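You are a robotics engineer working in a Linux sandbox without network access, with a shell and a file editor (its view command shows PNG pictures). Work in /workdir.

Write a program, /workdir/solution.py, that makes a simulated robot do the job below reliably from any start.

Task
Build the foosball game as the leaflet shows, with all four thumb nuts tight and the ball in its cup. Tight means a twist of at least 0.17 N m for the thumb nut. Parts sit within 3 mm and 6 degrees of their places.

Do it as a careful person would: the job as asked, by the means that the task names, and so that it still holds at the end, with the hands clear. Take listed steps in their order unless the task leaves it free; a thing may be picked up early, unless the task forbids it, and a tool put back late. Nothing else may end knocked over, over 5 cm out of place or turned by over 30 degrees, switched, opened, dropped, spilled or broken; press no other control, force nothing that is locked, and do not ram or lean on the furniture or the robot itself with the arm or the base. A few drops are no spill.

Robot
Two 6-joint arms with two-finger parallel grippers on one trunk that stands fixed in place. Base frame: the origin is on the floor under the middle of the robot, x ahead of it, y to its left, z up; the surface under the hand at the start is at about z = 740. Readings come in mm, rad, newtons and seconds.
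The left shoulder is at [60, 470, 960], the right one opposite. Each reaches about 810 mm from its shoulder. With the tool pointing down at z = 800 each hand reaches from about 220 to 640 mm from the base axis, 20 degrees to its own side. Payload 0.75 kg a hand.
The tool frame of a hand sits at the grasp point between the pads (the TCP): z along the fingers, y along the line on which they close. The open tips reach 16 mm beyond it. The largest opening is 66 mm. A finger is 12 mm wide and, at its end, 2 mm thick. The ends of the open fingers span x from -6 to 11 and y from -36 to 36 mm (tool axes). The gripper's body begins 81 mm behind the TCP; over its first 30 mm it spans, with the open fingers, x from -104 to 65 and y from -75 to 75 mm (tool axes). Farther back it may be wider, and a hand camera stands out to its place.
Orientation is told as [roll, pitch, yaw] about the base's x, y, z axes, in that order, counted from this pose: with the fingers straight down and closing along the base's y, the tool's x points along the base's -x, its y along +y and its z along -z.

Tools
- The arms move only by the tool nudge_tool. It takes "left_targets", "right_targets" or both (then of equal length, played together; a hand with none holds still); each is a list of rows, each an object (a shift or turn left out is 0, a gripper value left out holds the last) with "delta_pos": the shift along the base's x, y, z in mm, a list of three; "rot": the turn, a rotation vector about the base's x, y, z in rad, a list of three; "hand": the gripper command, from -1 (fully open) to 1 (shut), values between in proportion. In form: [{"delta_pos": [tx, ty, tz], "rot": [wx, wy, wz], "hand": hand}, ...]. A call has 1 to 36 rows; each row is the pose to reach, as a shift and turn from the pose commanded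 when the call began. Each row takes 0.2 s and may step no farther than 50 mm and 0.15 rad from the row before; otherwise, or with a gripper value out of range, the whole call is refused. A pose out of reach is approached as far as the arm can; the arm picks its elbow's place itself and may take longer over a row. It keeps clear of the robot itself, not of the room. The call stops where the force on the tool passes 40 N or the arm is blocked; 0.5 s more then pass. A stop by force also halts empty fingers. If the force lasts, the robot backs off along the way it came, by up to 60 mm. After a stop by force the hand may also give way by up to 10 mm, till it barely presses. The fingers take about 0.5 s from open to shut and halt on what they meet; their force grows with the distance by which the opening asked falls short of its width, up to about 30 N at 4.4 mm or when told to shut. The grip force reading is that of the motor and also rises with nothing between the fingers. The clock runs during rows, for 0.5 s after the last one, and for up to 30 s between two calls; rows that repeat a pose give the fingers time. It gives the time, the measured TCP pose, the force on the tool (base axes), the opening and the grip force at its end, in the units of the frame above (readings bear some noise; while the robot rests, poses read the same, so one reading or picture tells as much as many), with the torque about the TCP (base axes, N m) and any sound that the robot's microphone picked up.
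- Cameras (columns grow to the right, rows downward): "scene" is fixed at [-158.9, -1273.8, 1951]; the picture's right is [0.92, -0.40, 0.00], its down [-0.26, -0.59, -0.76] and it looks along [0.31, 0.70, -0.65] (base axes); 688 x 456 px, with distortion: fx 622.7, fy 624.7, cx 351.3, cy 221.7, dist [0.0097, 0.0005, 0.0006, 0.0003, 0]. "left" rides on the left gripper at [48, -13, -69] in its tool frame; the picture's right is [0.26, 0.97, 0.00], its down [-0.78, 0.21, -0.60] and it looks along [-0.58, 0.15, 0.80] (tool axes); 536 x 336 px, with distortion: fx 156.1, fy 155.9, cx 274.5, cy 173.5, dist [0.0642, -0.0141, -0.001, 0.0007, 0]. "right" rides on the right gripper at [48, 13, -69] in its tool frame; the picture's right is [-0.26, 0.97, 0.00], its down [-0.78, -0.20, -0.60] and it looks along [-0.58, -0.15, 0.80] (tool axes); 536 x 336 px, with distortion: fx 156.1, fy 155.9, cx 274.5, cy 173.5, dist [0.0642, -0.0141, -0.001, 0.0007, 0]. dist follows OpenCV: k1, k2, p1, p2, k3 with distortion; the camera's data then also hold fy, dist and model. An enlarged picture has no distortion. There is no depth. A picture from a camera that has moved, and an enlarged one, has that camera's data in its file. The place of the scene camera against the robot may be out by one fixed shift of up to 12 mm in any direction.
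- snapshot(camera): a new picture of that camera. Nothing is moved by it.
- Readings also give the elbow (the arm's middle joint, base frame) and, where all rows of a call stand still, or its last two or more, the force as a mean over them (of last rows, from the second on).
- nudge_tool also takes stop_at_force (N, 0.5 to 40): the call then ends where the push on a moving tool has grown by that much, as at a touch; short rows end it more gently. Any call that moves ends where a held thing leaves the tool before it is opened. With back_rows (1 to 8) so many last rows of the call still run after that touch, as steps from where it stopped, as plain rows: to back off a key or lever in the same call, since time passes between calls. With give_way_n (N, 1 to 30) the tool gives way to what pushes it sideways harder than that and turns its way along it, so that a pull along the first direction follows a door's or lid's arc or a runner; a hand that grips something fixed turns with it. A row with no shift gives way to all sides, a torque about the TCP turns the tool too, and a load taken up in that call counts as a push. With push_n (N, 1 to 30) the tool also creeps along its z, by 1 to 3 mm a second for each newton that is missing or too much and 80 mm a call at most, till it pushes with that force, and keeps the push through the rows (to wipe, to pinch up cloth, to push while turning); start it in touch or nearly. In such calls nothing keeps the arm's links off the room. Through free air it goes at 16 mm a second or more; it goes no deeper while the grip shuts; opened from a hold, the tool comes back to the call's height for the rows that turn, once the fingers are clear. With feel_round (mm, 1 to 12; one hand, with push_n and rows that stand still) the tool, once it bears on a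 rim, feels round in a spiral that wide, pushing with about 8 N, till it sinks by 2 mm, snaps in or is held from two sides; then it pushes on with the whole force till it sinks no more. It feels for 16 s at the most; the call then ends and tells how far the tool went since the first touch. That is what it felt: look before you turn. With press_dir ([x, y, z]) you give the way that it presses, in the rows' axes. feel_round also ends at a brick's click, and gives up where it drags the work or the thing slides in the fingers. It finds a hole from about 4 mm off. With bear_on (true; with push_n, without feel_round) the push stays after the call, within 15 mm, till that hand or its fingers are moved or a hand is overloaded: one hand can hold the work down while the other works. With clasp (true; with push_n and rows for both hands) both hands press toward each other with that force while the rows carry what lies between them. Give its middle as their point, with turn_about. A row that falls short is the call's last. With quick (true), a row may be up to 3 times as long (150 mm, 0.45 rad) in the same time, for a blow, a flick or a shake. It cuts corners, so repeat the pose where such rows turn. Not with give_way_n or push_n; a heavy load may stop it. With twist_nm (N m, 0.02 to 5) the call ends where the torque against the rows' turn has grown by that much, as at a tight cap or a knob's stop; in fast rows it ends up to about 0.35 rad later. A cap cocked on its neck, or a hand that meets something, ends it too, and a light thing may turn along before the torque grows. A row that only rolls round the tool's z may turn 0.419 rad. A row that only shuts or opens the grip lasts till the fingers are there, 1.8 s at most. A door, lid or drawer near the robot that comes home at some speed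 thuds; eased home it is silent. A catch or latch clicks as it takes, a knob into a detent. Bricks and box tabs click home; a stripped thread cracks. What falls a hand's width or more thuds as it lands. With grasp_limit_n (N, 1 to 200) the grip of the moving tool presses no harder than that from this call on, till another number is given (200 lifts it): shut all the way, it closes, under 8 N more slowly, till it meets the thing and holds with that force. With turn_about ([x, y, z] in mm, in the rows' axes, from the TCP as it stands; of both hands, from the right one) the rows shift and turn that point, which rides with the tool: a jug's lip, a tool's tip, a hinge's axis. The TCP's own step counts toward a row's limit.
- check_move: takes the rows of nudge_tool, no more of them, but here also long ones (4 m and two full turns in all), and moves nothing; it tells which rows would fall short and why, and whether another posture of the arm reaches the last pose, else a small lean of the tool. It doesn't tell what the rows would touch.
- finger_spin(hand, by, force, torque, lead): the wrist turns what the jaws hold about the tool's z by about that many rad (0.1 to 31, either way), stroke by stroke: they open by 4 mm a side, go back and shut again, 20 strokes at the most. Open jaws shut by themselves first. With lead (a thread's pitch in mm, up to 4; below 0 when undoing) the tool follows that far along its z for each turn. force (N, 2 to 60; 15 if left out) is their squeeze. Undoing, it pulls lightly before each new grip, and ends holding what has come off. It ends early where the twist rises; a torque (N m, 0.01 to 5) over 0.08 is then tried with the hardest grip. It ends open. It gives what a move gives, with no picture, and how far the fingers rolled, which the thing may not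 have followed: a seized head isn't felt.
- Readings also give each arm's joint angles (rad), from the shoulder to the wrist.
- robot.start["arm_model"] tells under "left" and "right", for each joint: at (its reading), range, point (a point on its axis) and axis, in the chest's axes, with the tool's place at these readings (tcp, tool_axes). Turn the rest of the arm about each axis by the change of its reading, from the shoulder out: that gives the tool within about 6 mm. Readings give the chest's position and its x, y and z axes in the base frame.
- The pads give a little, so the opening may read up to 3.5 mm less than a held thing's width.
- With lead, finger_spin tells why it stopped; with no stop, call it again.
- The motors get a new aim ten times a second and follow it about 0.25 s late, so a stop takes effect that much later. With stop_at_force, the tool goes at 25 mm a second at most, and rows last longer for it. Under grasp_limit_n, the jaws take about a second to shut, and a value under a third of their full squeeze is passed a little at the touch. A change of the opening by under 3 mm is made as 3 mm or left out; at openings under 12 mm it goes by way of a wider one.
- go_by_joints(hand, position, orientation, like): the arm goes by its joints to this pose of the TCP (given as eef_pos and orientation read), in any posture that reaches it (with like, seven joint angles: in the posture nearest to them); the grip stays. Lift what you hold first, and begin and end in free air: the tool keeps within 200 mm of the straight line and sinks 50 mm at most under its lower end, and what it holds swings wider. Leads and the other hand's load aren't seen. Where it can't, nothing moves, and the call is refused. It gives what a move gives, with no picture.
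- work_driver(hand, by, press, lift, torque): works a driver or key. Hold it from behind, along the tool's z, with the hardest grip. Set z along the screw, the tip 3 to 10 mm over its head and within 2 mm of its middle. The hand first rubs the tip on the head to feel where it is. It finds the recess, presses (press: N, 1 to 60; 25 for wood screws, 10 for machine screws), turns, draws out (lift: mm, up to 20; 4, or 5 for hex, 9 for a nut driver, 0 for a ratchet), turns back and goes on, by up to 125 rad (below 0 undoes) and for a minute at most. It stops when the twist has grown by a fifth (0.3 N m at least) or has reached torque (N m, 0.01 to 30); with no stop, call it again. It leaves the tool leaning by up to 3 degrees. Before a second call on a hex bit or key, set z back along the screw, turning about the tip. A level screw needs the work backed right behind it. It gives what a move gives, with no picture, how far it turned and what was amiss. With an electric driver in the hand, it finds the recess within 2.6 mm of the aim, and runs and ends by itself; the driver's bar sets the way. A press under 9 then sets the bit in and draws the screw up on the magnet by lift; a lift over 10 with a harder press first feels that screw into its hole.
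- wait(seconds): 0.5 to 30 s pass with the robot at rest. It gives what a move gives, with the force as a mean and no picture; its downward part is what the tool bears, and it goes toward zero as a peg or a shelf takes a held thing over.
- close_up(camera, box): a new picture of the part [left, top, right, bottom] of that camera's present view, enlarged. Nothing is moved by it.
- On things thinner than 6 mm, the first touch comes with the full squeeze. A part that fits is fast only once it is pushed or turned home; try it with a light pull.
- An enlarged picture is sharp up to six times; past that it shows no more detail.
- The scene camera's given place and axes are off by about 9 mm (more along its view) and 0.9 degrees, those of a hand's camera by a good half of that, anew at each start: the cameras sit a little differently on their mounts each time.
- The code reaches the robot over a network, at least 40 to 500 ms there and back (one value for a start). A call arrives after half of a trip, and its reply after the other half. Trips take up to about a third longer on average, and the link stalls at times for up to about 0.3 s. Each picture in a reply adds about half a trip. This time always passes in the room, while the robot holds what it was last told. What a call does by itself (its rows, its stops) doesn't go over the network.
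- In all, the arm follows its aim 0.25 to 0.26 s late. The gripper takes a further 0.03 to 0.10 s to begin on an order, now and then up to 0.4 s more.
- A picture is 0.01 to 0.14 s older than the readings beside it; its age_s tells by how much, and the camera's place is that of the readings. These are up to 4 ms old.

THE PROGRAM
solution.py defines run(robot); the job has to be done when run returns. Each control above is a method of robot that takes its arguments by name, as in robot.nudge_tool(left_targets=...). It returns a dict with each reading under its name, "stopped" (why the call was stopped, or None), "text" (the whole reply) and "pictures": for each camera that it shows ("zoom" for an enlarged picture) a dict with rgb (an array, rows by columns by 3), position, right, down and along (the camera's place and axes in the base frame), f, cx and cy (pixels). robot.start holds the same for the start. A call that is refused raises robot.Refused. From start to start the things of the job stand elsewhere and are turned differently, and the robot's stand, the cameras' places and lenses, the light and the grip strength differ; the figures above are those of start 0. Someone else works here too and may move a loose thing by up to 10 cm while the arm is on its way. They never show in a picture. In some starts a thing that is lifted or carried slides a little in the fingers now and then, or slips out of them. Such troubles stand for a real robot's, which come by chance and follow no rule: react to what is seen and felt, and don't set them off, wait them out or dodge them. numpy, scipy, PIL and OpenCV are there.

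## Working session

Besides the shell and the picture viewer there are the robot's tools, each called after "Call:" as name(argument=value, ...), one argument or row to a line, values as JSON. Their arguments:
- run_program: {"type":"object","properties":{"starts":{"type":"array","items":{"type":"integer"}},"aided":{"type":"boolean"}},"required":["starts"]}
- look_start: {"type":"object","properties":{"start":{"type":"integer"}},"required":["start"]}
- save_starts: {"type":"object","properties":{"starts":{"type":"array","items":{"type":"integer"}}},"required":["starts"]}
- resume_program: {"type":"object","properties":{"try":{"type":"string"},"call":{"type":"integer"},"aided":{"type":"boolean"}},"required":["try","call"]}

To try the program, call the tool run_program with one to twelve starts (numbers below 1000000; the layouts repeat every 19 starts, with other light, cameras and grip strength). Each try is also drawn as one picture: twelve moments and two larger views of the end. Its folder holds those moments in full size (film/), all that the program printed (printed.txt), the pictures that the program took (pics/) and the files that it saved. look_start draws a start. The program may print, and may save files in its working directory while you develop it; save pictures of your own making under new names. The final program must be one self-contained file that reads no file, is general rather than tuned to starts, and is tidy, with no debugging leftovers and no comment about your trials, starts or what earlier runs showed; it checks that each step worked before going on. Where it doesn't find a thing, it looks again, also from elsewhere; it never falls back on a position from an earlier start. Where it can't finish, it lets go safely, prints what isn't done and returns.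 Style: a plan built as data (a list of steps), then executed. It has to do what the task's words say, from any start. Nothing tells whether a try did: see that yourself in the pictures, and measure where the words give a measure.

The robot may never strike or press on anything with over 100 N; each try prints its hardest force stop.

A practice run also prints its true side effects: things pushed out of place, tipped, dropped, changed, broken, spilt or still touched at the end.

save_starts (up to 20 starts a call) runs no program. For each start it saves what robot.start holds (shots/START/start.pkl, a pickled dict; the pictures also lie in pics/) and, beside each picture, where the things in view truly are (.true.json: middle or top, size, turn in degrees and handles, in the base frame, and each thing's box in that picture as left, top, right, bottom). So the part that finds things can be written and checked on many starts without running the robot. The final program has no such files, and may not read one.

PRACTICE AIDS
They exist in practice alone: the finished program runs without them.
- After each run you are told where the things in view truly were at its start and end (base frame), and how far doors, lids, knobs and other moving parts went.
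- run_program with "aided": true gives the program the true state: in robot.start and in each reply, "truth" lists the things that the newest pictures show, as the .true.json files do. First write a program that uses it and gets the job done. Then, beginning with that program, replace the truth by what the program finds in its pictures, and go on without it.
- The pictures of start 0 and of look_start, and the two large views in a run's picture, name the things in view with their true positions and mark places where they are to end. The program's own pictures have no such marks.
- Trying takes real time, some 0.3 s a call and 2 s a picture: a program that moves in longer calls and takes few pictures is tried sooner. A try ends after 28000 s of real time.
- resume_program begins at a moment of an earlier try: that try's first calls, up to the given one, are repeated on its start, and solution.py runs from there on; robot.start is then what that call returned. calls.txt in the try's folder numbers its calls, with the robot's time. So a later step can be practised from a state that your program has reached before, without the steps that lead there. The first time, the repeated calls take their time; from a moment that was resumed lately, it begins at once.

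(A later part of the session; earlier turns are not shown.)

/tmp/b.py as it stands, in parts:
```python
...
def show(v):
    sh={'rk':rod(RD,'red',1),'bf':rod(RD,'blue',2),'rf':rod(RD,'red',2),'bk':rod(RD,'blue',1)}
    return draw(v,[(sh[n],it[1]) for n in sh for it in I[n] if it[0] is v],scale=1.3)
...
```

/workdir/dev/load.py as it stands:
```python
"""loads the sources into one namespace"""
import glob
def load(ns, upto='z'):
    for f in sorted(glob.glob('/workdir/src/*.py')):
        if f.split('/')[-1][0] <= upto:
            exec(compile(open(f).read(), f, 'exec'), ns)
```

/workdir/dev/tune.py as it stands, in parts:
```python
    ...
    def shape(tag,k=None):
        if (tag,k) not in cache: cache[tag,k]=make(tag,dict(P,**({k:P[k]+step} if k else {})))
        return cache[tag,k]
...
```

```bash
cd /workdir; cat src/m_scout.py; cat src/d_kinds.py; cat dev/t_first.py
```

```text
# ---------------------------------------------------------------- getting about and looking

PARKING = np.array([250.0, 520.0, 1020.0])
OVERVIEWS = ((500, 0), (500, 200), (500, -200), (620, 0), (380, 0))
TILES = (((-20, 0), (-20, 180), (-20, 330), (-20, 480)),
         ((-170, 130), (130, 130), (130, 360), (-170, 360), (-20, 630)))
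NOOKS = ([((s * 75, t * 105, 8), (70, 12)) for s in SIDES for t in SIDES] + [((s * 175, 0, 8), (18, 85)) for s in SIDES]
         + [((s * 65, 0, PITCH_LEVEL + 8), (60, 60)) for s in SIDES])


def patch_at(point, half_x, half_y):
    return np.asarray(point, float) + block((-half_x, -half_y, 0), (half_x, half_y, 0))


def border(views, table, inward):
    """An edge of the table: the innermost long straight edge beyond all the large things that stand on it."""
    along = np.cross(EZ, inward)
    feet = np.vstack([thing.corners() for thing in [table.cabinet] + table.fixtures + table.loose if thing.kind.shape.reach > 70])
    gaps, slopes = grid(np.arange(14, 290, 3.0), np.arange(-0.14, 0.141, 0.014)).T
    normals, marks = inward - np.outer(slopes, along), np.arange((feet @ along).min(), (feet @ along).max(), 20)
    offsets = (normals @ feet.T).min(1) - gaps
    depths = offsets[:, None] + np.outer(slopes, marks)
    points, steps, counts = depths[..., None] * inward + np.outer(marks, along) + EZ * TABLE, 0.0, 6.0
    for view in views:
        before, after = (view.project(points + inward * side)[0] for side in (-6, 6))
        seen = view.shows(before) & view.shows(after)
        steps = steps + (np.tanh((view.sample(after) - view.sample(before)) / 0.3) * seen[..., None]).sum(1)
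        counts = counts + seen.sum(1)
    scores, middles = np.linalg.norm(steps, axis=1) / counts, depths.mean(1)
    inner = middles[scores >= max(0.6 * scores.max(), min(0.25, scores.max()))].max()
    best = np.argmax(scores * (np.abs(middles - inner) < 14))
    record("edge", None, normal=normals[best], offset=offsets[best], gap=gaps[best], score=scores[best], top=scores.max())
    return np.r_[normals[best, :2], offsets[best]] if scores[best] > 0.2 else np.r_[inward[:2], (feet @ inward).min()]


def mesh_of(view, place, side):
    """How much fine pattern a view shows on the wide face of a goal at x = 16 * side."""
    face = grid([15.0 * side], np.arange(-18, 18, 0.4), np.arange(12, 34, 0.4))
    shown = view.sample(view.project(apply(place, face))[0].reshape(90, -1, 2))[..., 2]
    return float(np.median(np.abs(cv2.GaussianBlur(shown, (0, 0), 1.0) - cv2.GaussianBlur(shown, (0, 0), 4.0))))


class Scout:
    """Moves the arms through free air, and keeps the list of what is on the table true by looking.

    Glare can spoil a thing's edges; `leniency` is how much weaker a match than usual is accepted.
    """

    def __init__(self, robot):
        self.arms = [Arm(robot, side) for side in ("left", "right")]
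        self.table, self.parked = Table(flat_pose(*OVERVIEWS[0], TABLE)), set()
        self.leniency = 0.0

    def park(self, arm):
        if arm not in self.parked:
            arm.follow(route(arm, pose(PARKING * (1, arm.sign, 1), DOWN), self.table.relief()))
            self.parked.add(arm)

    def go(self, arm, goal, load=None, opening=None):
        """Brings a hand to a pose over all that stands about, once the other hand is out of the way."""
        self.park(self.arms[1 - self.arms.index(arm)])
        self.parked.discard(arm)
        bulk = () if load is None else [apply(load.hold, load.thing.kind.bulk)]
        arm.follow(route(arm, goal, self.table.relief(load and load.thing), *bulk), opening)

    def face(self, points, distance, arms=None, directions=None, blockers=()):
        """Turns a camera on these points, from above unless directions are given; tells whose it is, or None."""
        target, relief, offers = points.mean(0), self.table.relief(), []
        for arm in arms or self.arms:
            outward = unit((target - arm.link.shoulder) * (1, 1, 0))
            slants = [outward * math.sin(angle * DEG) - EZ * math.cos(angle * DEG) for angle in range(0, 60, 11)]
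            cost, tool = viewpoint(arm, points, distance, slants if directions is None else directions, relief, blockers)
            offers.append((cost + 0.17 * (arm in self.parked), arm, tool))
        _, arm, tool = min(offers, key=lambda offer: offer[0])
        if tool is None:
            return None
        self.go(arm, tool, opening=OPEN)
        return arm

    # The cabinet.

    def spot_cabinet(self):
        """Finds the cabinet without knowing where it is."""
        for x, y in [self.table.cabinet.pose[:2, 3], *OVERVIEWS]:
            area = patch_at((x, y, TABLE + 30), 220, 220)
            arm = self.face(area, 400)
            if arm:
                view = arm.look(area)
                quality, place = find(built(tuple(self.table.seated)), [Colours(view)], [], within(area.mean(0), 400), (0,))
                record("spot", view, [(CABINET, place)] * (place is not None), quality=quality)
                if quality > 0.42:
                    return self.table.move_cabinet(levelled(place, TABLE))
        raise Trouble("the cabinet is not to be seen")

    def sight_cabinet(self, arm, views, shift=3.0):
        """The cabinet's pose as this hand sees it; it may have moved by about `shift`."""
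        table = self.table
        doubt = arm.doubt(table.cabinet.pose[:3, 3]) + spread((0, 0, shift / 2.5), (shift, shift, 0))
        found = fit(views, CABINET, table.cabinet.pose, doubt, table.bodies(table.cabinet))
        record("cabinet", views, [(CABINET, found.pose)], share=found.share, count=found.count)
        if found.share < 0.4 - 0.6 * self.leniency or found.count < 30:
            raise Trouble("the cabinet is not where it was")
        table.move_cabinet(levelled(found.pose, TABLE))
        return found.pose

    def anchored(self, views, cabinet):
        """The views that show the cabinet at this pose, moved so that they show it where the table has it."""
        for view in views:
            view.pose = self.table.cabinet.pose @ inverse(cabinet) @ view.pose
        return views

    def locate_cabinet(self):
        """Looks at the cabinet from above, and for it if it has been moved; gives the views."""
        for shift in (8.0, 15.0):
            arm = self.face(self.table.cabinet.corners(), 290)
            try:
                if arm:
                    views = [arm.look(self.table.cabinet.corners(15))]
                    return self.anchored(views, self.sight_cabinet(arm, views, shift))
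            except Trouble:
                pass
            self.spot_cabinet()
        raise Trouble("the cabinet is not to be seen")

    def calibrate(self):
        for _ in range(3):
            self.spot_cabinet()
            calibration = Calibration(self.arms, self.table.cabinet.pose)
            for arm in sorted(self.arms, key=lambda a: a in self.parked):
                self.go(arm, calibration.stance(arm, *STANCES[0]))
                if not calibration.measure(arm):
                    break
            else:
                return self.table.move_cabinet(calibration.cabinet)
        raise Trouble("the cameras could not be calibrated")

    # The loose things.

    def scan(self, tiles):
        """Views of the table on both sides of the cabinet, and wide ones from near it."""
        views, wide = [], []
        for arm in sorted(self.arms, key=lambda a: a in self.parked):
            for x, y in tiles:
                area = patch_at(self.table.cabinet.pose[:3, 3] + (x, arm.sign * y, 5), 260, 140)
                if self.face(area, 430, [arm]):
                    views.append(arm.look(area))
                    record("tile", views[-1])
                    if y < 200:
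                        wide.append(arm.look())
        return views, wide

    def scan_nooks(self):
        """Views of the places in and round the cabinet that its walls hide from most sides."""
        cabinet, views = self.table.cabinet, []
        slants = [turn(EZ * heading * DEG) @ (lean, 0, -1) for lean in (0.25, 0.7) for heading in range(0, 360, 45)]
        for middle, (x, y) in sorted(NOOKS, key=lambda nook: apply(cabinet.pose, nook[0])[1]):
            area = apply(cabinet.pose, middle + grid((-x, 0, x), (-y, 0, y), [0]))
            slants.sort(key=lambda slant: slant @ (area.mean(0) - cabinet.middle))
            arm = self.face(area, 260, directions=slants[:12], blockers=self.table.bodies())
            if arm:
                views.append(arm.look(patch_at(area.mean(0), 120, 120)))
                record("nook", views[-1])
        return views, []

    def survey(self, kinds):
        """Finds a loose thing of each of these kinds, and all that stands about."""
        table, views, wide, missing, found = self.table, [], [], list(kinds), []
        centre = table.cabinet.pose[:3, 3]
        for tiles in (*TILES, None):
            more, wider = self.scan(tiles) if tiles else self.scan_nooks()
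            views, wide = views + more, wide + wider
            if not table.fixtures:
                quality, place = find(LEAFLET, [Colours(view) for view in wide], [table.cabinet.body], within(centre + EX * 300, 330))
                record("found", None, kind=LEAFLET.name, quality=quality, pose=place)
                table.fixtures = [Thing(LEAFLET, place)] if quality > 0.35 else []
            colours = [Colours(view, table.masks()) for view in views]
            for c, thing in itertools.product(colours, table.assembly + found):
                c.claim(*thing.body)
            known = table.bodies(*table.loose) + [thing.body for thing in found]
            found += find_all(missing, colours, known, lambda kind: table.odds(kind, centre, 700), 0 if tiles else len(more))
            table.loose = list(found)
            self.find_boards(colours)
            if not table.seated:
                table.borders = [border(wide, table, EX), border(views, table, EY), border(views, table, -EY)]
                table.loose = found = [thing for thing in found if table.bears(thing.middle)]
            missing = list((Counter(kinds) - Counter(thing.kind for thing in found)).elements())
            if not missing:
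                break

    def find_boards(self, colours):
        """Finds the rack under the rods and the tray under the other parts.

        Glare on the table can pass for a board, so the rails on their rests give further guesses for the tray.
        """
        table = self.table
        rails = [levelled(place, TABLE) for thing in table.loose if thing.kind is RAIL for place in thing.pose @ RAIL.twins]
        for kind, hints in ((RACK, []), (TRAY, [rail @ pose(-EY * y) for rail in rails for y in RAIL_RESTS if rail[0, 0] > 0.7])):
            hints += [thing.pose for thing in table.fixtures if thing.kind is kind]
            table.fixtures = [thing for thing in table.fixtures if thing.kind is not kind]
            on_it = [t.middle for t in table.loose if (t.kind in RODS.values()) == (kind is RACK)]
            middle, known = np.median(on_it + [hint[:3, 3] for hint in hints] or [table.cabinet.middle], axis=0), table.bodies()
            nearest = sorted(colours, key=lambda c: norm(c.view.eye - middle) - 1e3 * in_sight([c], kind, pose(middle)))[:3]
            offers = [judge(kind, nearest, hint, spread((0.4, 0.4, 2), (8, 8, 2), hint), known) for hint in hints]
            quality, place = max(offers + [find(kind, colours, known, within(middle, 160))], key=lambda offer: offer[0])
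            record("found", None, kind=kind.name, quality=quality, pose=place)
            table.fixtures += [Thing(kind, place)] if quality > 0.25 else []

    def refit(self, views, thing, doubt, weakest=0.0):
        """Fits a thing anew; gives the share of its edges that show, or 0 if the views or the worst of them show too few."""
        kind, known = thing.kind, self.table.bodies(thing)
        first = fit(views, kind.shape, thing.pose, doubt + kind.sway(thing.pose), known)
        places = [first.pose @ guise for guise in kind.guises if first.share < 0.68]
        others = [fit(views, kind.shape, place, loose_doubt(kind, place, 12, 2.5, views[0].eye), known) for place in places]
        found = max([first] + others, key=lambda offer: offer.share + 0.09 * (offer is first))
        record(thing.kind.name, views, [(thing.kind.shape, found.pose)], share=found.share, count=found.count, weakest=found.weakest)
        if found.share < 0.44 - self.leniency or found.weakest < weakest - self.leniency or found.count < 12:
            return 0.0
        thing.pose = found.pose
        return found.share

    def recognise(self, views, thing, radius, sure):
        """Fits a loose thing anew and, unless that is `sure`, looks for it within a radius; tells whether it shows."""
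        table, kind, known, eye = self.table, thing.kind, self.table.bodies(thing), views[0].eye
        colours = [Colours(view, table.masks()) for view in views]
        for c, other in itertools.product(colours, table.assembly + table.loose):
            if other is not thing and other.kind.key == kind.key:
                c.claim(*other.body)
        quality, place = judge(kind, colours, thing.pose, loose_doubt(kind, thing.pose, 6, 5, eye), known)
        quality *= in_sight(colours, kind, place) > 0.7
        record("kept", views, [(kind.shape, place)], kind=kind, quality=quality)
        if quality < sure:
            anew = find(kind, colours, known, table.odds(kind, thing.middle, radius), ALL_LEVELS)
            quality, place = max((quality + 0.03, place), anew, key=lambda offer: offer[0])
            record("refound", views, [(kind.shape, place)], kind=kind, quality=quality)
        if quality < 0.57 - 0.6 * self.leniency:
            return False
        thing.pose = place
        if kind.guises:
            self.refit(views, thing, loose_doubt(kind, place, 1, 0.5, eye) + spread(0, EX * 12 * kind.shape.slender, place))
        thing.pose = shifted(thing.pose, (eye - thing.middle) * table.sunken(thing) / (eye[2] - thing.middle[2]))
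        return True

    def inspect(self, thing):
        """Takes two near looks at a loose thing and its neighbours, and looks for it if it has been moved."""
        table, kind = self.table, thing.kind
        for margin in (35, 150):
            area = thing.corners(margin) * (1, 1, 0) + EZ * thing.middle[2]
            arm = self.face(area, np.clip(110 + 0.7 * kind.shape.reach + 1.3 * margin, 170, 360), blockers=table.bodies(thing))
            if not arm:
                continue
            views = [arm.look(area)]
            self.go(arm, beside(arm, arm.tool, 45, table.relief()))
            views.append(arm.look(area))
            if self.recognise(views, thing, kind.shape.reach + margin, 0.8):
                for other in table.loose:
                    if other is not thing and all(view.shows(view.project(other.corners())[0], 0).all() for view in views):
                        self.recognise(views, other, other.kind.shape.reach + 10, 0.68)
                return self.orient_goal(thing) if kind is GOAL else None
        table.loose.remove(thing)
        table.phantoms.append(thing)
        raise Trouble(f"the {kind.name} is not where it was")

    def orient_goal(self, goal):
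        """From above a goal looks the same both ways round: its wide faces tell which one has the net."""
        meshes = {}
        for side in SIDES:
            face = apply(goal.pose, grid([16.0 * side], (-22, 22), (14, 46)))
            directions = [turn(EZ * aside * DEG) @ goal.pose[:3, :3] @ (-side * math.sin(angle * DEG), 0, -math.cos(angle * DEG))
                          for angle in (42, 32, 55) for aside in (0, -25, 25)]
            arm = self.face(face, 170, directions=directions, blockers=self.table.bodies(goal))
            if arm:
                view = arm.look(goal.corners(12))
                self.refit([view], goal, loose_doubt(GOAL, goal.pose, 2, 2.5, view.eye))
                meshes[side] = mesh_of(view, goal.pose, side)
                record("mesh", view, [goal.body], side=side, mesh=meshes[side])
        if meshes.get(-1, 0.01) > meshes.get(1, 0.01):
            goal.pose = goal.pose @ spins(2)[1]


class Kind:
    """What is known of one sort of thing.

    key: the colour that gives it away. rests: the directions in it that may point up.
    twins: in how many turns about z it is the same. grips: point, closing line, width, cost.
    gates: on its way down to its place, at which height which points must be how well aimed.
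    marks: points of which the camera should see one while the thing is held.
    rolls: by how much it may be turned about x when it is put in its place.
    tips: further directions that may point up when it leans on something.
    leans: from which angles it falls back to its first rest.
    guises: turns about its middle, after which its outline may look much the same.
    play: how far off along x, y and z it may seem when it is in its place.
    square: it is large and stands level on the table, about square to the robot.
    sure: how well a find from afar has to match to be believed; shadows mimic what is small and black.
    """

    def __init__(self, name, shape, key, count=1, rests=(EZ,), twins=1, grips=(), gates=(), marks=(),
                 rolls=(0,), tips=(), leans=(12, 24), guises=(), play=2.3, square=False, sure=0.57):
        self.name, self.shape, self.key, self.count, self.square = name, shape, MATERIAL[key], count, square
        self.rests, self.twins, self.play, self.sure = unit(rests), spins(twins), play, sure
        self.grips, self.gates, self.marks, self.tips, self.leans = grips, gates, marks, tips, leans
        self.skin = np.vstack([shape.corners, shape.edges[::4, :3]])
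        self.bulk = grid(*(np.linspace(a, b, int((b - a) / 20) + 2) for a, b in zip(shape.low, shape.high)))
        self.rolls = np.array([pose(rotation=turn(EX * roll * DEG)) for roll in rolls])
        self.guises = [pose(shape.middle, rotation) @ pose(-shape.middle) for rotation in guises]

    def resting(self, up):
        """Its pose on a level at height 0 with this direction up."""
        rotation = swing(up, EZ)
        return pose(-EZ * (self.shape.corners @ rotation[2]).min(), rotation)

    def settled(self, place):
        """The number of the rest to which it falls when it is let go at this pose, and its pose then."""
        nearness = (place @ self.twins)[:, 2, :3] @ self.rests.T + 0.2 * (np.arange(len(self.rests)) == 0)
        twin, rest = np.unravel_index(nearness.argmax(), nearness.shape)
        rotation = (place @ self.twins[twin])[:3, :3]
        return int(rest), pose(place[:3, 3], swing(rotation @ self.rests[rest], EZ) @ rotation)

    def sway(self, place):
        """The doubt about the pose of a thing that rolls freely about its x."""
        return spread((10 * (len(self.rolls) > 1), 0, 0), 0, place)


class Thing:
    """One thing on the table, at the pose where it was last seen."""

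    def __init__(self, kind, place):
        self.kind, self.pose = kind, place

    @property
    def body(self):
        return self.kind.shape, self.pose

    @property
    def middle(self):
        return apply(self.pose, self.kind.shape.middle)

    def corners(self, margin=0.0):
        return apply(self.pose, block(self.kind.shape.low - margin, self.kind.shape.high + margin))


def rod_kind(colour, role):
    men = (0,) if role == "keeper" else (-34, 34)
    places = (-40, -30, -20, 22) if role == "keeper" else (-14, -5, 5, 14)
    grips = [(EX * x, turn(EX * roll * DEG) @ EY, 7, 0.015 * abs(x + 20)) for x in places for roll in range(0, 180, 15)]
    return Kind(f"{colour} {role} rod", rod_shape(colour, men), colour, rests=(EZ, EY, -EY), grips=grips,
                gates=[(11.3, [(s * 79, 0, 0, 1, 3.0) for s in SIDES] + [(0, 0, 1, 0, 1.5)])],
                rolls=(-30, -15, 0) + ((8,) if role == "keeper" else (15, 30)), play=(5, 4, 4))


def bar_kind(colour):
    grips = [((x, 0, 7), EY, 16, 0.02 * abs(x)) for x in range(-24, 25, 12)] + [((x, 0, 8.6), EY, 16, 0.6) for x in (-18, 0, 18)]
    grips += [((0, 0, 12), EZ, 24.5, 1.0)] + [((s * 47, 0, 5.4), EZ, 10.8, 1.2) for s in SIDES]
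    return Kind(f"{colour} score bar", bar_shape(colour), colour, rests=(EZ, EY), twins=2, grips=grips, leans=(34, 40),
                gates=[(9.0, [(s * 43, 0, 1, 1, 1.5) for s in SIDES])])


GOAL = Kind("goal", goal_shape(), "white", 2, (EZ, EY, EX), tips=[unit((s, 0, 0.9)) for s in SIDES],
            grips=[((x, 0, 44), EY, 54, 0.02 * abs(x)) for x in (-8, 0, 5, 9)]
            + [((0, y, 46), EX, 32, 0.5 + 0.02 * abs(y)) for y in (-12, 0, 12)],
            gates=[(57.0, [(-11, 0, 0, 1, 0.8), (-16, 0, 0, 1, 0.8)]),
                   (8.6, [(16, s * 27, 1, 0, 0.9) for s in SIDES] + [(16, 0, 0, 1, 0.7)])])
RODS = {(colour, role): rod_kind(colour, role) for colour in ("red", "blue") for role in ("keeper", "forward")}
RAIL = Kind("rail", rail_shape(), "rail", 2, (EZ, EY), 2, leans=(40, 46), guises=[turn(EX * s * 22 * DEG) for s in SIDES],
            grips=[((x, 0, 7), EY, 18, 0.6 * abs(x / 26) ** 3) for x in range(-39, 40, 13)]
            + [((x, 0, 6), EZ, 12, 0.6 * abs(x / 26) ** 3) for x in (-26, 0, 26)],
            marks=[(s * STUD[0], 0, RAIL_HEIGHT) for s in SIDES],
            gates=[(21.0, [(s * STUD[0], 0, 1, 1, 1.2) for s in SIDES])])
NUT = Kind("thumb nut", nut_shape(), "black", 4, (EZ, (0.74, 0, 0.67), EX, -EZ), 24, sure=0.68,
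           grips=[(EZ * 10.4, EY, 24, 0.0), (EZ * 7.5, EY, 24, 2.5), (EZ * 8, EZ, 16, 3.0)],
           guises=[spin[:3, :3] @ turn(EX * tilt * DEG) for tilt, count in ((28, 6), (58, 8), (152, 4), (180, 1)) for spin in spins(count)],
           gates=[(3.0, [(0, 0, 1, 1, 0.85)] + [(5 * s, 5 * t, 0, 0, 2) for s in SIDES for t in SIDES])])
BARS = {colour: bar_kind(colour) for colour in ("red", "blue")}
BALL = Kind("ball", Shape([sphere("yellow", (0, 0, 0), BALL_RADIUS)]), "yellow", twins=24, play=5.0,
            grips=[((0, 0, 0), EY, 18, 0.0), ((0, 0, 2.3), EY, 18, 2.0)])
FRAME = Kind("cabinet", CABINET, "pitch")
LEAFLET = Kind("leaflet", leaflet_shape(), "white", square=True)
TRAY = Kind("tray", tray_shape(), "board", square=True)
RACK = Kind("rack", rack_shape(), "board", square=True)
PARTS = [RAIL, *BARS.values(), *RODS.values(), GOAL, NUT, BALL]
PIN = Kind("pin", Shape([cylinder("steel", EZ * -9, EZ * 0, 2.8), cylinder("wood", EZ * -20, EZ * -9, 30)]), "steel", twins=24,
           grips=[(EZ * z, EY, 5.5, 0.0) for z in (0.3, -1.5)])
PINS = np.array([(s * x, t * y, z) for x, y, z in ((*STUD, STUD_TOP), (141, 43, PIN_TOP)) for s in SIDES for t in SIDES])


# ---------------------------------------------------------------- the plan

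class Step:
    """Puts a thing in its seat, given in the cabinet's frame. Steps of one stage may go in any order.

    The thing is let go `above` its seat; a screwed thing is then turned down and tightened.
    """

    def __init__(self, stage, title, kind, seat, above=0.0, screwed=False):
        self.stage, self.title, self.kind, self.above, self.screwed = stage, title, kind, above, screwed
        self.seat = flat_pose(*seat[:3], seat[3] * DEG)
        self.release = shifted(self.seat, EZ * above)


PLAN = [
    Step(1, "goal at the red end", GOAL, (-151.8, 0, POCKET_FLOOR, 180)),
    Step(1, "goal at the blue end", GOAL, (151.8, 0, POCKET_FLOOR, 0)),
    Step(2, "red keeper rod", RODS["red", "keeper"], (-105, 0, ROD_LEVEL, 90)),
    Step(2, "red forward rod", RODS["red", "forward"], (35, 0, ROD_LEVEL, 90)),
    Step(3, "blue keeper rod", RODS["blue", "keeper"], (105, 0, ROD_LEVEL, -90)),
    Step(3, "blue forward rod", RODS["blue", "forward"], (-35, 0, ROD_LEVEL, -90)),
    Step(4, "rail on the cup's side", RAIL, (0, -STUD[1], WALL_TOP, 0)),
    Step(4, "rail on the plain side", RAIL, (0, STUD[1], WALL_TOP, 0)),
    Step(5, "nut at the red end, cup's side", NUT, (-STUD[0], -STUD[1], RAIL_TOP, 0), above=6.0, screwed=True),
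    Step(5, "nut at the blue end, cup's side", NUT, (STUD[0], -STUD[1], RAIL_TOP, 0), above=6.0, screwed=True),
    Step(5, "nut at the red end, plain side", NUT, (-STUD[0], STUD[1], RAIL_TOP, 0), above=6.0, screwed=True),
    Step(5, "nut at the blue end, plain side", NUT, (STUD[0], STUD[1], RAIL_TOP, 0), above=6.0, screwed=True),
    Step(6, "red score bar", BARS["red"], (-141, 0, WALL_TOP, 90)),
    Step(6, "blue score bar", BARS["blue"], (141, 0, WALL_TOP, 90)),
    Step(7, "ball in its cup", BALL, (0, -98.3, 67.0, 0), above=7.0),
]
SLIDING = [step for step in PLAN if step.kind in RODS.values()]


@functools.lru_cache(maxsize=None)
def built(steps):
    """The cabinet with the things of these steps in their seats, as one kind of thing."""
    solids = [solid.placed(step.seat) for step in steps for solid in step.kind.shape.solids]
    return Kind("cabinet", Shape(CABINET.solids + solids, CABINET.lines), "pitch")
"""t_first.py RUNS [expr]: first pass of the survey on recorded tiles, against the layout's truth"""
import sys; A=sys.argv[1:]; sys.argv=['x']; exec(open('/workdir/dev/show.py').read().split("if __name__")[0])
import re,json
if len(A)>1: exec(A[1],F.__dict__)
Q={}
def rec(tag,v,**k):
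    if tag=='found' and isinstance(k['kind'],Kind): Q[k['pose'].tobytes()]=k['quality']
F.record=rec
for d in sorted(sum((glob.glob('/workdir/runs/%s*'%p) for p in A[0].split(',')),[])):
    run=d.split('/')[-1]
    L=open(folder(run)+'/log.txt').read().split('CHECKPOINT')[0]; cks=[int(x.split('ck')[-1][:-4]) for x in glob.glob(folder(run)+'/ck*')]
    ids=re.findall(r'#(\d+) tile',L)[:8]
    if not ids or not cks: continue
    T=undump(folder(run)+'/ck%d.pkl'%min(cks)).table; T.phantoms=[]; T.borders=[(1,0,STAND_FRONT)]; T.fixtures=T.fixtures[:1]; T.loose=[]
    TT=json.load(open(glob.glob('/workdir/shots/%d/pics/*scene.true.json'%(int(run[9:])%19))[0])); TT=TT['things'] if isinstance(TT,dict) else TT
    colours=[Colours(get(run,int(i))['views'][0],T.masks()) for i in ids]
    for c in colours: c.claim(*T.cabinet.body)
    kinds=[s.kind for s in PLAN]; t0=time.time()
    found=find_all(kinds,colours,T.bodies(),lambda k:T.odds(k,T.cabinet.pose[:3,3],700),0); out=[]
    for t in found:
        kinds.remove(t.kind); name={'rail':'side rail','ball':'yellow ball'}.get(t.kind.name,t.kind.name)
        dd=min([norm((np.array(x['centre'])-t.middle)[:2]) for x in TT if x['name']==name] or [999])
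        if dd>22: out.append('!%s %.2f %s'%(t.kind.name,Q[t.pose.tobytes()],fmt(t.pose)))
    print(run[:3],'%2d'%(int(run[9:])%19),'goals',' '.join('%.2f t%s'%(Q[t.pose.tobytes()],fmt(t.pose).split(' t')[1][:-1]) for t in found if t.kind is GOAL),'miss',[k.name for k in kinds],' '.join(out),'%.0fs'%(time.time()-t0),flush=True)
```

```bash
cd /workdir; cat dev/t_boards.py; cat dev/show.py | head -70; cat dev/harness.py; ls /tmp/t1[0-4].py
```

```text
"""replays the board search on recorded first surveys"""
import sys; A=sys.argv[1:]; sys.argv=['x']; exec(open('/workdir/dev/show.py').read().split("if __name__")[0])
import re
F.record=lambda *a,**k:None
for run in A[0].split(','):
    L=open(folder(run)+'/log.txt').read().split('CHECKPOINT')[0]; ck=min(int(x.split('ck')[-1][:-4]) for x in glob.glob(folder(run)+'/ck*'))
    b=undump(folder(run)+'/ck%d.pkl'%ck); T=b.table; T.phantoms=[]
    T.fixtures=[t for t in T.fixtures if t.kind is LEAFLET]
    views=[get(run,int(i))['views'][0] for i in re.findall(r'#(\d+) tile',L)]
    colours=[Colours(v,T.masks()) for v in views]
    for c in colours:
        for t in [T.cabinet]+T.loose: c.claim(*t.body)
    out=[]; F.record=lambda tag,*a,**k: out.append('%s %.2f %s'%(k['kind'],k['quality'],fmt(k['pose']))) if tag=='found' else None
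    b.find_boards(colours); print(run,' '.join(out),flush=True)
"""show.py RUN ids [scale]: draws recorded fits"""
import sys,glob; sys.path.insert(0,'/workdir/dev')
from harness import *
globals().update({k:v for k,v in F.__dict__.items() if not k.startswith('__')})
exec(open('/workdir/dev/draw.py').read())
def folder(run): return '/workdir/runs/'+run
def get(run,i):
    d=folder(run); r=undump(f'{d}/rec/i/{i}.pkl'); vs=[]
    for x in r['views']:
        A=x['pose'][:3,:3]; v=View(dict(rgb=cv2.imread(f"{d}/rec/{x['file']}")[...,::-1].copy(),f=x['f'],cx=x['centre'][0],cy=x['centre'][1],right=A[:,0],down=A[:,1],along=A[:,2],position=x['pose'][:3,3]))
        v.fingers,v.tint=x['fingers'],x['tint']; vs.append(v)
    r['views']=vs; return r
if __name__=='__main__':
    ims=[];labels=[]
    for a in sys.argv[2].split(','):
        run=sys.argv[1]
        if ':' in a: run,a=a.split(':')
        only=a.endswith('n'); plain=a.endswith('p'); a=a.rstrip('np')
        for i in range(int(a.split('-')[0]),int(a.split('-')[-1])+1):
            r=get(run,i)
            for v in r['views'][:1 if only else 9]:
                ims.append(draw(v,[] if plain else r['bodies'])); labels.append('%d %s '%(i,r['tag'])+' '.join(fmt(x) for x in r['info'].values()))
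    sc=float(sys.argv[3]) if len(sys.argv)>3 else 0.75
    mont(ims,cols=max(1,min(len(ims),int(1650/536/sc))),scale=sc,labels=labels)
"""dev runner: loads src as a module, logs record() calls, saves checkpoints, resumes from them"""
import sys,types,pickle,os,time,glob,io,traceback
sys.path.insert(0,'/workdir/dev')
from load import load
F=types.ModuleType('foos'); sys.modules['foos']=F; load(F.__dict__)
import numpy as np, cv2
np.set_printoptions(linewidth=250,suppress=True,precision=2)
def constants():
    C={}
    for k in F.PARTS+[F.FRAME,F.LEAFLET,F.TRAY,F.RACK,F.PIN]: C['K'+k.name]=k; C['S'+k.name]=k.shape
    for s in F.PLAN: C['P'+s.title]=s
    C['finger']=F.FINGER; C['shadow']=F.FINGER_SHADOW
    return C
class Stop(BaseException): pass
class Robot:
    def __init__(s,robot,n=0): s.r=robot; s.n=n; s.start=robot.start; s.Refused=robot.Refused; s.t=0; s.truth=None; s.last=None
    def __getattr__(s,name):
        def call(**k):
            s.n+=1; r=getattr(s.r,name)(**k); s.t=r.get('time_s',s.t)
            if r.get('truth'): s.truth=r['truth']
            if name=='nudge_tool':
                s.last=r
                L=[l for l in r['text'].split('\n') if not l.startswith(('left_','right_','chest','time_s','truth'))]
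                if r['stopped'] or r.get('sound'): log('reply',stopped=r['stopped'],sound=r.get('sound'))
            return r
        return call
R=None; N=[0]; LOG=None; HOOK=None
def dump(obj,path):
    ids={id(v):k for k,v in constants().items()}
    class P(pickle.Pickler):
        def persistent_id(s,o): return 'robot' if isinstance(o,Robot) else ids.get(id(o))
    P(open(path,'wb')).dump(obj)
def undump(path,robot=None):
    C=constants(); C['robot']=robot
    class U(pickle.Unpickler):
        def persistent_load(s,k): return C[k]
    return U(open(path,'rb')).load()
def fmt(v):
    if isinstance(v,np.ndarray) and v.shape==(4,4): return '(%.1f,%.1f,%.1f|%.0f t%.0f)'%(*v[:3,3],np.degrees(np.arctan2(v[1,0],v[0,0])),np.degrees(np.arccos(min(1,abs(v[2,2])))))
    if isinstance(v,np.ndarray) and v.shape==(6,): return str(v/([F.DEG]*3+[1]*3))
    if isinstance(v,(float,np.floating)): return '%.3f'%v if abs(v)<0.1 else '%.2f'%v
    if isinstance(v,(complex,np.complexfloating)): return '(%.0f,%.0f)'%(v.real,v.imag)
    if isinstance(v,F.Kind): return v.name
    return str(v)
def log(tag,**info):
    LOG.write('c%d t%.0f %s %s\n'%(R.n,R.t,tag,' '.join('%s=%s'%(k,fmt(v)) for k,v in info.items()))); LOG.flush()
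AIDED=[False]
def judge(b,final=False):
    """true offsets of the seated parts"""
    if not AIDED[0]: return
    T=R.snapshot(camera='scene').get('truth'); T=T['things'] if isinstance(T,dict) else T
    cab=[t for t in T if 'cabinet' in t['name']]
    if not cab: return
    c=F.flat_pose(*cab[0]['centre'][:2],740,cab[0]['yaw']*F.DEG)@F.pose((0,13.4,0)); out=[]
    for step in b.table.seated:
        want=F.apply(step.seat,step.kind.shape.middle); name={'rail':'side rail','ball':'yellow ball'}.get(step.kind.name,step.kind.name)
        ts=[(F.apply(F.inverse(c),t['centre'])-want,t) for t in T if t['name']==name]
        if not ts: continue
        d,t=min(ts,key=lambda x:np.linalg.norm(x[0]))
        if np.abs(d).max()>2.2 or t.get('tilt',0)>2: out.append('%s %s t%s'%(step.title,np.rint(d).astype(int).tolist(),t.get('tilt')))
    log('TRUTH',off='; '.join(out))
    if final: print('off:','; '.join(out))
def record(tag,views,bodies=(),**info):
    if tag=='tow': return
    if tag=='checkpoint':
        b=info['builder']; judge(b); dump(b,'ck%d.pkl'%R.n); log('CHECKPOINT',done=len(b.done),cpu=int(time.process_time()))
        if HOOK: HOOK(tag,b)
        return
    if views is not None:
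        views=views if isinstance(views,list) else [views]
        for v in views:
            if not hasattr(v,'file'):
                v.file='v%d.jpg'%N[0]; cv2.imwrite('rec/'+v.file,v.rgb[...,::-1],[1,96]); N[0]+=1
        rid=len(os.listdir('rec/i'))
        dump(dict(tag=tag,info=info,bodies=list(bodies),views=[dict(file=v.file,f=v.f,centre=v.centre,pose=v.pose,fingers=v.fingers,tint=v.tint) for v in views]),'rec/i/%d.pkl'%rid)
        info=dict(info,**({'at':bodies[0][1]} if len(bodies) and bodies[0][1] is not None else {})); tag='#%d %s'%(rid,tag)
    log(tag,**info)
    if HOOK: HOOK(tag,info)
F.record=record
def main(robot,resume=None,hook=None,body=None):
    """resume=(run folder, call)"""
    global R,LOG,HOOK
    os.makedirs('rec/i',exist_ok=True); LOG=open('log.txt','w'); HOOK=hook; R=Robot(robot,resume[1] if resume else 0)
    AIDED[0]='truth' in robot.start; b=None
    try:
        if resume:
            b=undump('/workdir/runs/%s/ck%d.pkl'%resume,R); b.prepare=lambda: b.__dict__.pop('prepare')
            b.table.__dict__.setdefault('phantoms',[])
        else: b=F.Builder(R)
        if body: body(b)
        else:
            b.build(); print('left:',[s.title for s in b.waiting])
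    except Stop: print('stopped')
    except Exception: print(traceback.format_exc()[-900:])
    if b is not None: judge(b,True); print('done',len(b.done))
    print('calls',R.n,'t',int(R.t),'cpu',int(time.process_time()))
/tmp/t10.py
/tmp/t11.py
/tmp/t12.py
/tmp/t13.py
/tmp/t14.py
```

```bash
cd /workdir; cat src/o_builder.py
```

```text
# ---------------------------------------------------------------- working through the plan

ATTEMPTS = 9


class Builder(Hands):
    """Carries out the steps of the plan, and starts a step afresh where something goes wrong."""

    def __init__(self, robot):
        super().__init__(robot)
        self.done, self.failed_grasps = [], []
        self.tries, self.relay_costs = dict.fromkeys(PLAN, 0), dict.fromkeys(PLAN, RELAY_COST)

    @property
    def waiting(self):
        return [step for step in PLAN if step not in self.done]

    def margin(self, step):
        """The reach to spare that a step is planned with; it grows with each setback."""
        return float(np.clip(5 + 5 * self.tries[step], 10, 25))

    def needs(self):
        """What each waiting step still asks of the cabinet's station."""
        return {step: [Need.to_seat(step, self.arms, self.table, self.relay_costs[step], self.margin(step))
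                       for _ in range(step not in self.table.seated)]
                + [Need.to_tighten(step, self.arms) for _ in range(step.screwed)] for step in self.waiting}

    def candidates(self, step):
        """The loose things that suit a step; one that lies in the cabinet has to go first."""
        return ([thing for thing in self.table.inside() if thing.kind is step.kind]
                or [thing for thing in self.table.loose if thing.kind is step.kind])

    def make_room(self, step):
        """Once the score bars are on, no pin is left to draw the cabinet by: all that follows has to be in reach."""
        table, needs = self.table, self.needs()
        firm = needs.pop(step) + [Need.to_take(thing, self.arms, table) for thing in table.inside() if thing.kind is step.kind]
        later, things = sum(needs.values(), []), self.candidates(step) * (step not in table.seated)
        if things and all(hemmed_in(thing, self.arms, table) for thing in things):
            self.inspect(things[0])
            firm.append(Berth(things[0]))
        if step.kind in BARS.values() and len(needs) == 1:
            firm, later = firm + later, [Need.to_take(table.seated[rod], self.arms, table) for rod in SLIDING]
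        self.station(firm, later)

    def next_step(self):
        """The step of the present stage that is easiest as the cabinet stands."""
        here, needs = station_of(self.table.cabinet.pose), self.needs()
        return min((step for step in needs if step.stage == self.waiting[0].stage),
                   key=lambda step: sum(need.cost(*here)[0] for need in needs[step]))

    def plan(self, step, thing, relays=True):
        return plan_leg(self.arms, self.table, thing, step, self.margin(step), self.failed_grasps, relays)

    def choose(self, step):
        """The leg for the handiest loose thing that suits a step, once the hand hovers before it."""
        things = self.candidates(step)
        if len(things) > 1:
            things.sort(key=lambda thing: getattr(self.plan(step, thing, False), "cost", np.inf))
        for thing in things:
            self.inspect(thing)
            for again in (True, True, False):
                leg = self.plan(step, thing)
                if not leg or leg.cost > 3 * self.relay_costs[step] + 8 + 10 * (thing.pose[2, 2] < 0.8):
                    break
                record("leg", None, arm=leg.arm.side, cost=leg.cost, last=leg.last, start=leg.tool, end=leg.end @ leg.grasp)
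                if self.hover(leg) or not again:
                    return leg
        self.relay_costs[step] += 5
        raise Trouble(f"no hand can bring a {step.kind.name} to its seat")

    def review(self):
        """Looks where the rods have crept to, and whether all that nothing holds down is still in its seat."""
        table, views = self.table, self.locate_cabinet()
        for step in [step for step in self.done if not step.screwed]:
            thing, sliding = table.seated[step], step in SLIDING
            doubt = spread(0.2, (5.5, 0.4, 0.4), thing.pose) + thing.kind.sway(thing.pose) if sliding else spread(1, 1.5)
            found = fit(views, thing.kind.shape, thing.pose, doubt, table.bodies(thing))
            shows = found.share > 0.42 and (sliding or norm((found.pose - thing.pose)[:2, 3]) < 4.5)
            record("reviewed", None, kind=thing.kind, share=found.share, count=found.count, shows=shows)
            if shows and sliding:
                thing.pose = found.pose
            over = Relief([table.seated[other].body for other in table.seated if other.stage > step.stage])
            if shows or found.count < 15 or over.gap(apply(thing.pose, thing.kind.skin)) < 0 or self.tries[step] > ATTEMPTS:
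                continue
            self.done.remove(step)
            table.loose.append(table.seated.pop(step))
            if not self.is_seated(step, thing):
                raise Trouble(f"the {thing.kind.name} has left its seat")
            self.done.append(step)

    def fetch(self, step):
        """Brings a thing to the step's seat, by way of other places where no single grasp will do."""
        table = self.table
        self.tries[step] += 1
        missing = [s.kind for s in self.waiting if s not in table.seated]
        wanted = min(missing.count(step.kind), 1 + (self.tries[step] in (2, 3)))
        if sum(thing.kind is step.kind for thing in table.loose) < wanted or self.tries[step] % 4 == 0:
            self.survey(missing)
        for thing in self.candidates(step):
            if norm((thing.pose - table.cabinet.pose @ step.seat)[:2, 3]) < 12 and self.is_seated(step, thing):
                return
        self.make_room(step)
        self.review()
        for _ in range(4):
            leg = self.choose(step)
            self.failed_grasps.append(leg.tool)
            self.take(leg)
            if leg.last:
                self.insert(step, leg.end)
                if not self.is_seated(step, leg.thing, leg.arm):
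                    raise Trouble(f"the {step.kind.name} is not in its seat")
                return
            self.set_down(leg.end, leg.openings[1])
        raise Trouble(f"the {step.kind.name} does not get nearer to its seat")

    def carry_out(self, step):
        """Does a step, unless one of an earlier stage has come undone and has to go first."""
        if step.stage > self.waiting[0].stage:
            return
        if step not in self.table.seated:
            self.fetch(step)
        if step.screwed:
            self.make_room(step)
            self.tighten(step)
        self.done.append(step)
        self.failed_grasps.clear()

    def free_hands(self):
        """Puts down what a hand still holds, opens the hands and lifts them clear."""
        load = self.load
        if load and load.held:
            arm, kind = load.arm, load.thing.kind
            self.lift()
            relief, middle = self.table.relief(load.thing), load.thing.middle[:2]

            def preference(places):
                return stretch(arm, places) + 0.4 * np.linalg.norm(places - middle, axis=1) + 2 * np.abs(relief.under(places) - TABLE)

            rest = kind.settled(arm.tool @ load.hold)[0]
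            poses = np.vstack([pose(EZ * rise) @ leanings(kind, rest, False)[0] for rise in (0, 6)])
            places = spots(kind, rest, relief, self.table.cabinet.pose, preference, 400)
            choices = [load.ends(spot @ poses, 0.5 * poses[:, 2, 3] + 0.04 * (spot[2, 3] - TABLE) + 4 * narrow, relief)
                       for spot, narrow in places]
            best = min(choices, key=lambda ends: ends.cost[0], default=None)
            if best and best.possible[0]:
                self.set_down(best.pose[0], best.opening[0])
        elif load:
            load.thing.pose = load.arm.tool @ load.hold
        for arm in self.arms:
            if arm not in self.parked:
                self.let_go(arm, min(arm.opening + 12, OPEN))

    def attempt(self, title, action, *arguments):
        """Tells whether the action worked within a few attempts."""
        for count in range(ATTEMPTS):
            self.leniency = min(0.04 * count, 0.12)
            try:
                if count:
                    self.free_hands()
                    self.locate_cabinet()
                action(*arguments)
                return True
            except Trouble as trouble:
                print(f"{title}: {trouble}")
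                record("trouble", None, text=str(trouble))
        return False

    def prepare(self):
        self.calibrate()
        self.survey([step.kind for step in PLAN])

    def withdraw(self):
        self.free_hands()
        for arm in self.arms:
            self.park(arm)

    def finish(self):
        for step in SLIDING:
            if not self.attempt(step.title, self.centre, step):
                print(f"not done: centring the {step.title}")
        self.attempt("checking the game", self.review)

    def build(self):
        going = self.attempt("looking round", self.prepare)
        while going and self.waiting:
            record("checkpoint", None, builder=self)
            step = self.next_step()
            going = self.attempt(step.title, self.carry_out, step)
            if not self.waiting:
                record("checkpoint", None, builder=self)
                self.finish()
        self.attempt("clearing the hands", self.withdraw)


def run(robot):
    builder = Builder(robot)
    builder.build()
    for step in builder.waiting:
        print(f"not done: {step.title}")
```

```bash
cd /workdir; head -c 1500 /tmp/t12.py; echo; echo ----; head -c 1500 /tmp/t13.py; echo; ls runs/049_start45 | head; ls runs/049_start45/pics | head -40; python3 - <<'E'
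import sys; sys.argv=['x']; exec(open('/workdir/dev/show.py').read().split("if __name__")[0])
for k in PARTS: print(k.name, k.shape.reach)
E
```

```text
import sys; A=sys.argv[1:]; sys.argv=['x']; exec(open('/workdir/dev/show.py').read().split("if __name__")[0])
import re
ims=[];labs=[]
for run in A[0].split(','):
    L=open(folder(run)+'/log.txt').read().split('CHECKPOINT')[0]
    views=[get(run,int(i))['views'][0] for i in re.findall(r'#(\d+) tile',L)]
    xs=np.arange(1000,100,-4.);ys=np.arange(900,-900,-4.); P=np.c_[grid(xs,ys),np.full(len(xs)*len(ys),TABLE)]
    acc=np.zeros((len(P),3));n=np.zeros(len(P))
    for v in views:
        px,d=v.project(P); ok=v.shows(px)&(d>0); ok[ok]&=cast(v.blockers(),v.eye,unit(P[ok]-v.eye))[3]<0
        acc[ok]+=v.rgb[px[ok,1].astype(int),px[ok,0].astype(int)]; n+=ok
    im=(acc/np.maximum(n,1)[:,None]).reshape(len(xs),len(ys),3).astype(np.uint8).copy()
    for y in (560,-560): cv2.line(im,(int((900-y)/4),0),(int((900-y)/4),300),(0,255,255),1)
    cv2.putText(im,run[9:],(5,20),0,0.7,(255,255,0),2); ims.append(im)
while len(ims)%3: ims.append(ims[0]*0)
cv2.imwrite('/tmp/m.png',np.vstack([np.hstack(ims[k:k+3]) for k in range(0,len(ims),3)])[...,::-1])

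----
import sys; A=sys.argv[1:]; sys.argv=['x']; exec(open('/workdir/dev/show.py').read().split("if __name__")[0])
import re
for d in sorted(sum((glob.glob('/workdir/runs/%s_start*'%p) for p in A[0].split(',')),[])):
    run=d.split('/')[-1]
    L=open(folder(run)+'/log.txt').read().split('CHECKPOINT')[0]; cks=[int(x.split('ck')[-1][:-4]) for x in glob.glob(folder(run)+'/ck*')]
    ids=re.findall(r'#(\d+) tile',L)[:8]
    if not ids or not cks: continue
    T=undump(folder(run)+'/ck%d.pkl'%min(cks)).table; out=[]
    F.record=lambda t,v,**k: out.append('%4.0f s%5.2f g%3.0f q%.2f/%.2f'%(k['offset']*(k['normal'].sum()>0)*2-k['offset'],k['normal'][np.argsort(np.abs(k['normal']))[1]],k['gap'],k['score'],k['top']))
    views=[get(run,int(i))['views'][0] for i in ids]
    b=[border(views,T,u) for u in (EX,-EY,EY)]
    print(run[:3],'%2d'%(int(run[9:])%19),'old %3.0f'%T.edge[0],' | '.join(out),'width %.0f'%(-b[1][2]-b[2][2]+500*(b[1][0]+b[2][0])))

calls.txt
ck144.pkl
ck61.pkl
film
film.png
log.txt
pics
printed.txt
rec
solution.py
000_left.json
000_left.png
000_right.json
000_right.png
000_scene.json
000_scene.png
004_zoom.json
004_zoom.png
008_zoom.json
008_zoom.png
010_zoom.json
010_zoom.png
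013_zoom.json
013_zoom.png
016_zoom.json
016_zoom.png
018_zoom.json
018_zoom.png
021_zoom.json
021_zoom.png
023_zoom.json
023_zoom.png
025_zoom.json
025_zoom.png
032_zoom.json
032_zoom.png
034_zoom.json
034_zoom.png
037_zoom.json
037_zoom.png
040_zoom.json
040_zoom.png
042_zoom.json
042_zoom.png
045_zoom.json
045_zoom.png
047_zoom.json
047_zoom.png
049_zoom.json
049_zoom.png
rail 147.763324272297
red score bar 55.64746175702896
blue score bar 55.64746175702896
red keeper rod 159.21648783967066
red forward rod 159.21648783967066
blue keeper rod 159.21648783967066
blue forward rod 159.21648783967066
goal 59.033888572581766
thumb nut 20.120636172845032
ball 9.000000000000002
```

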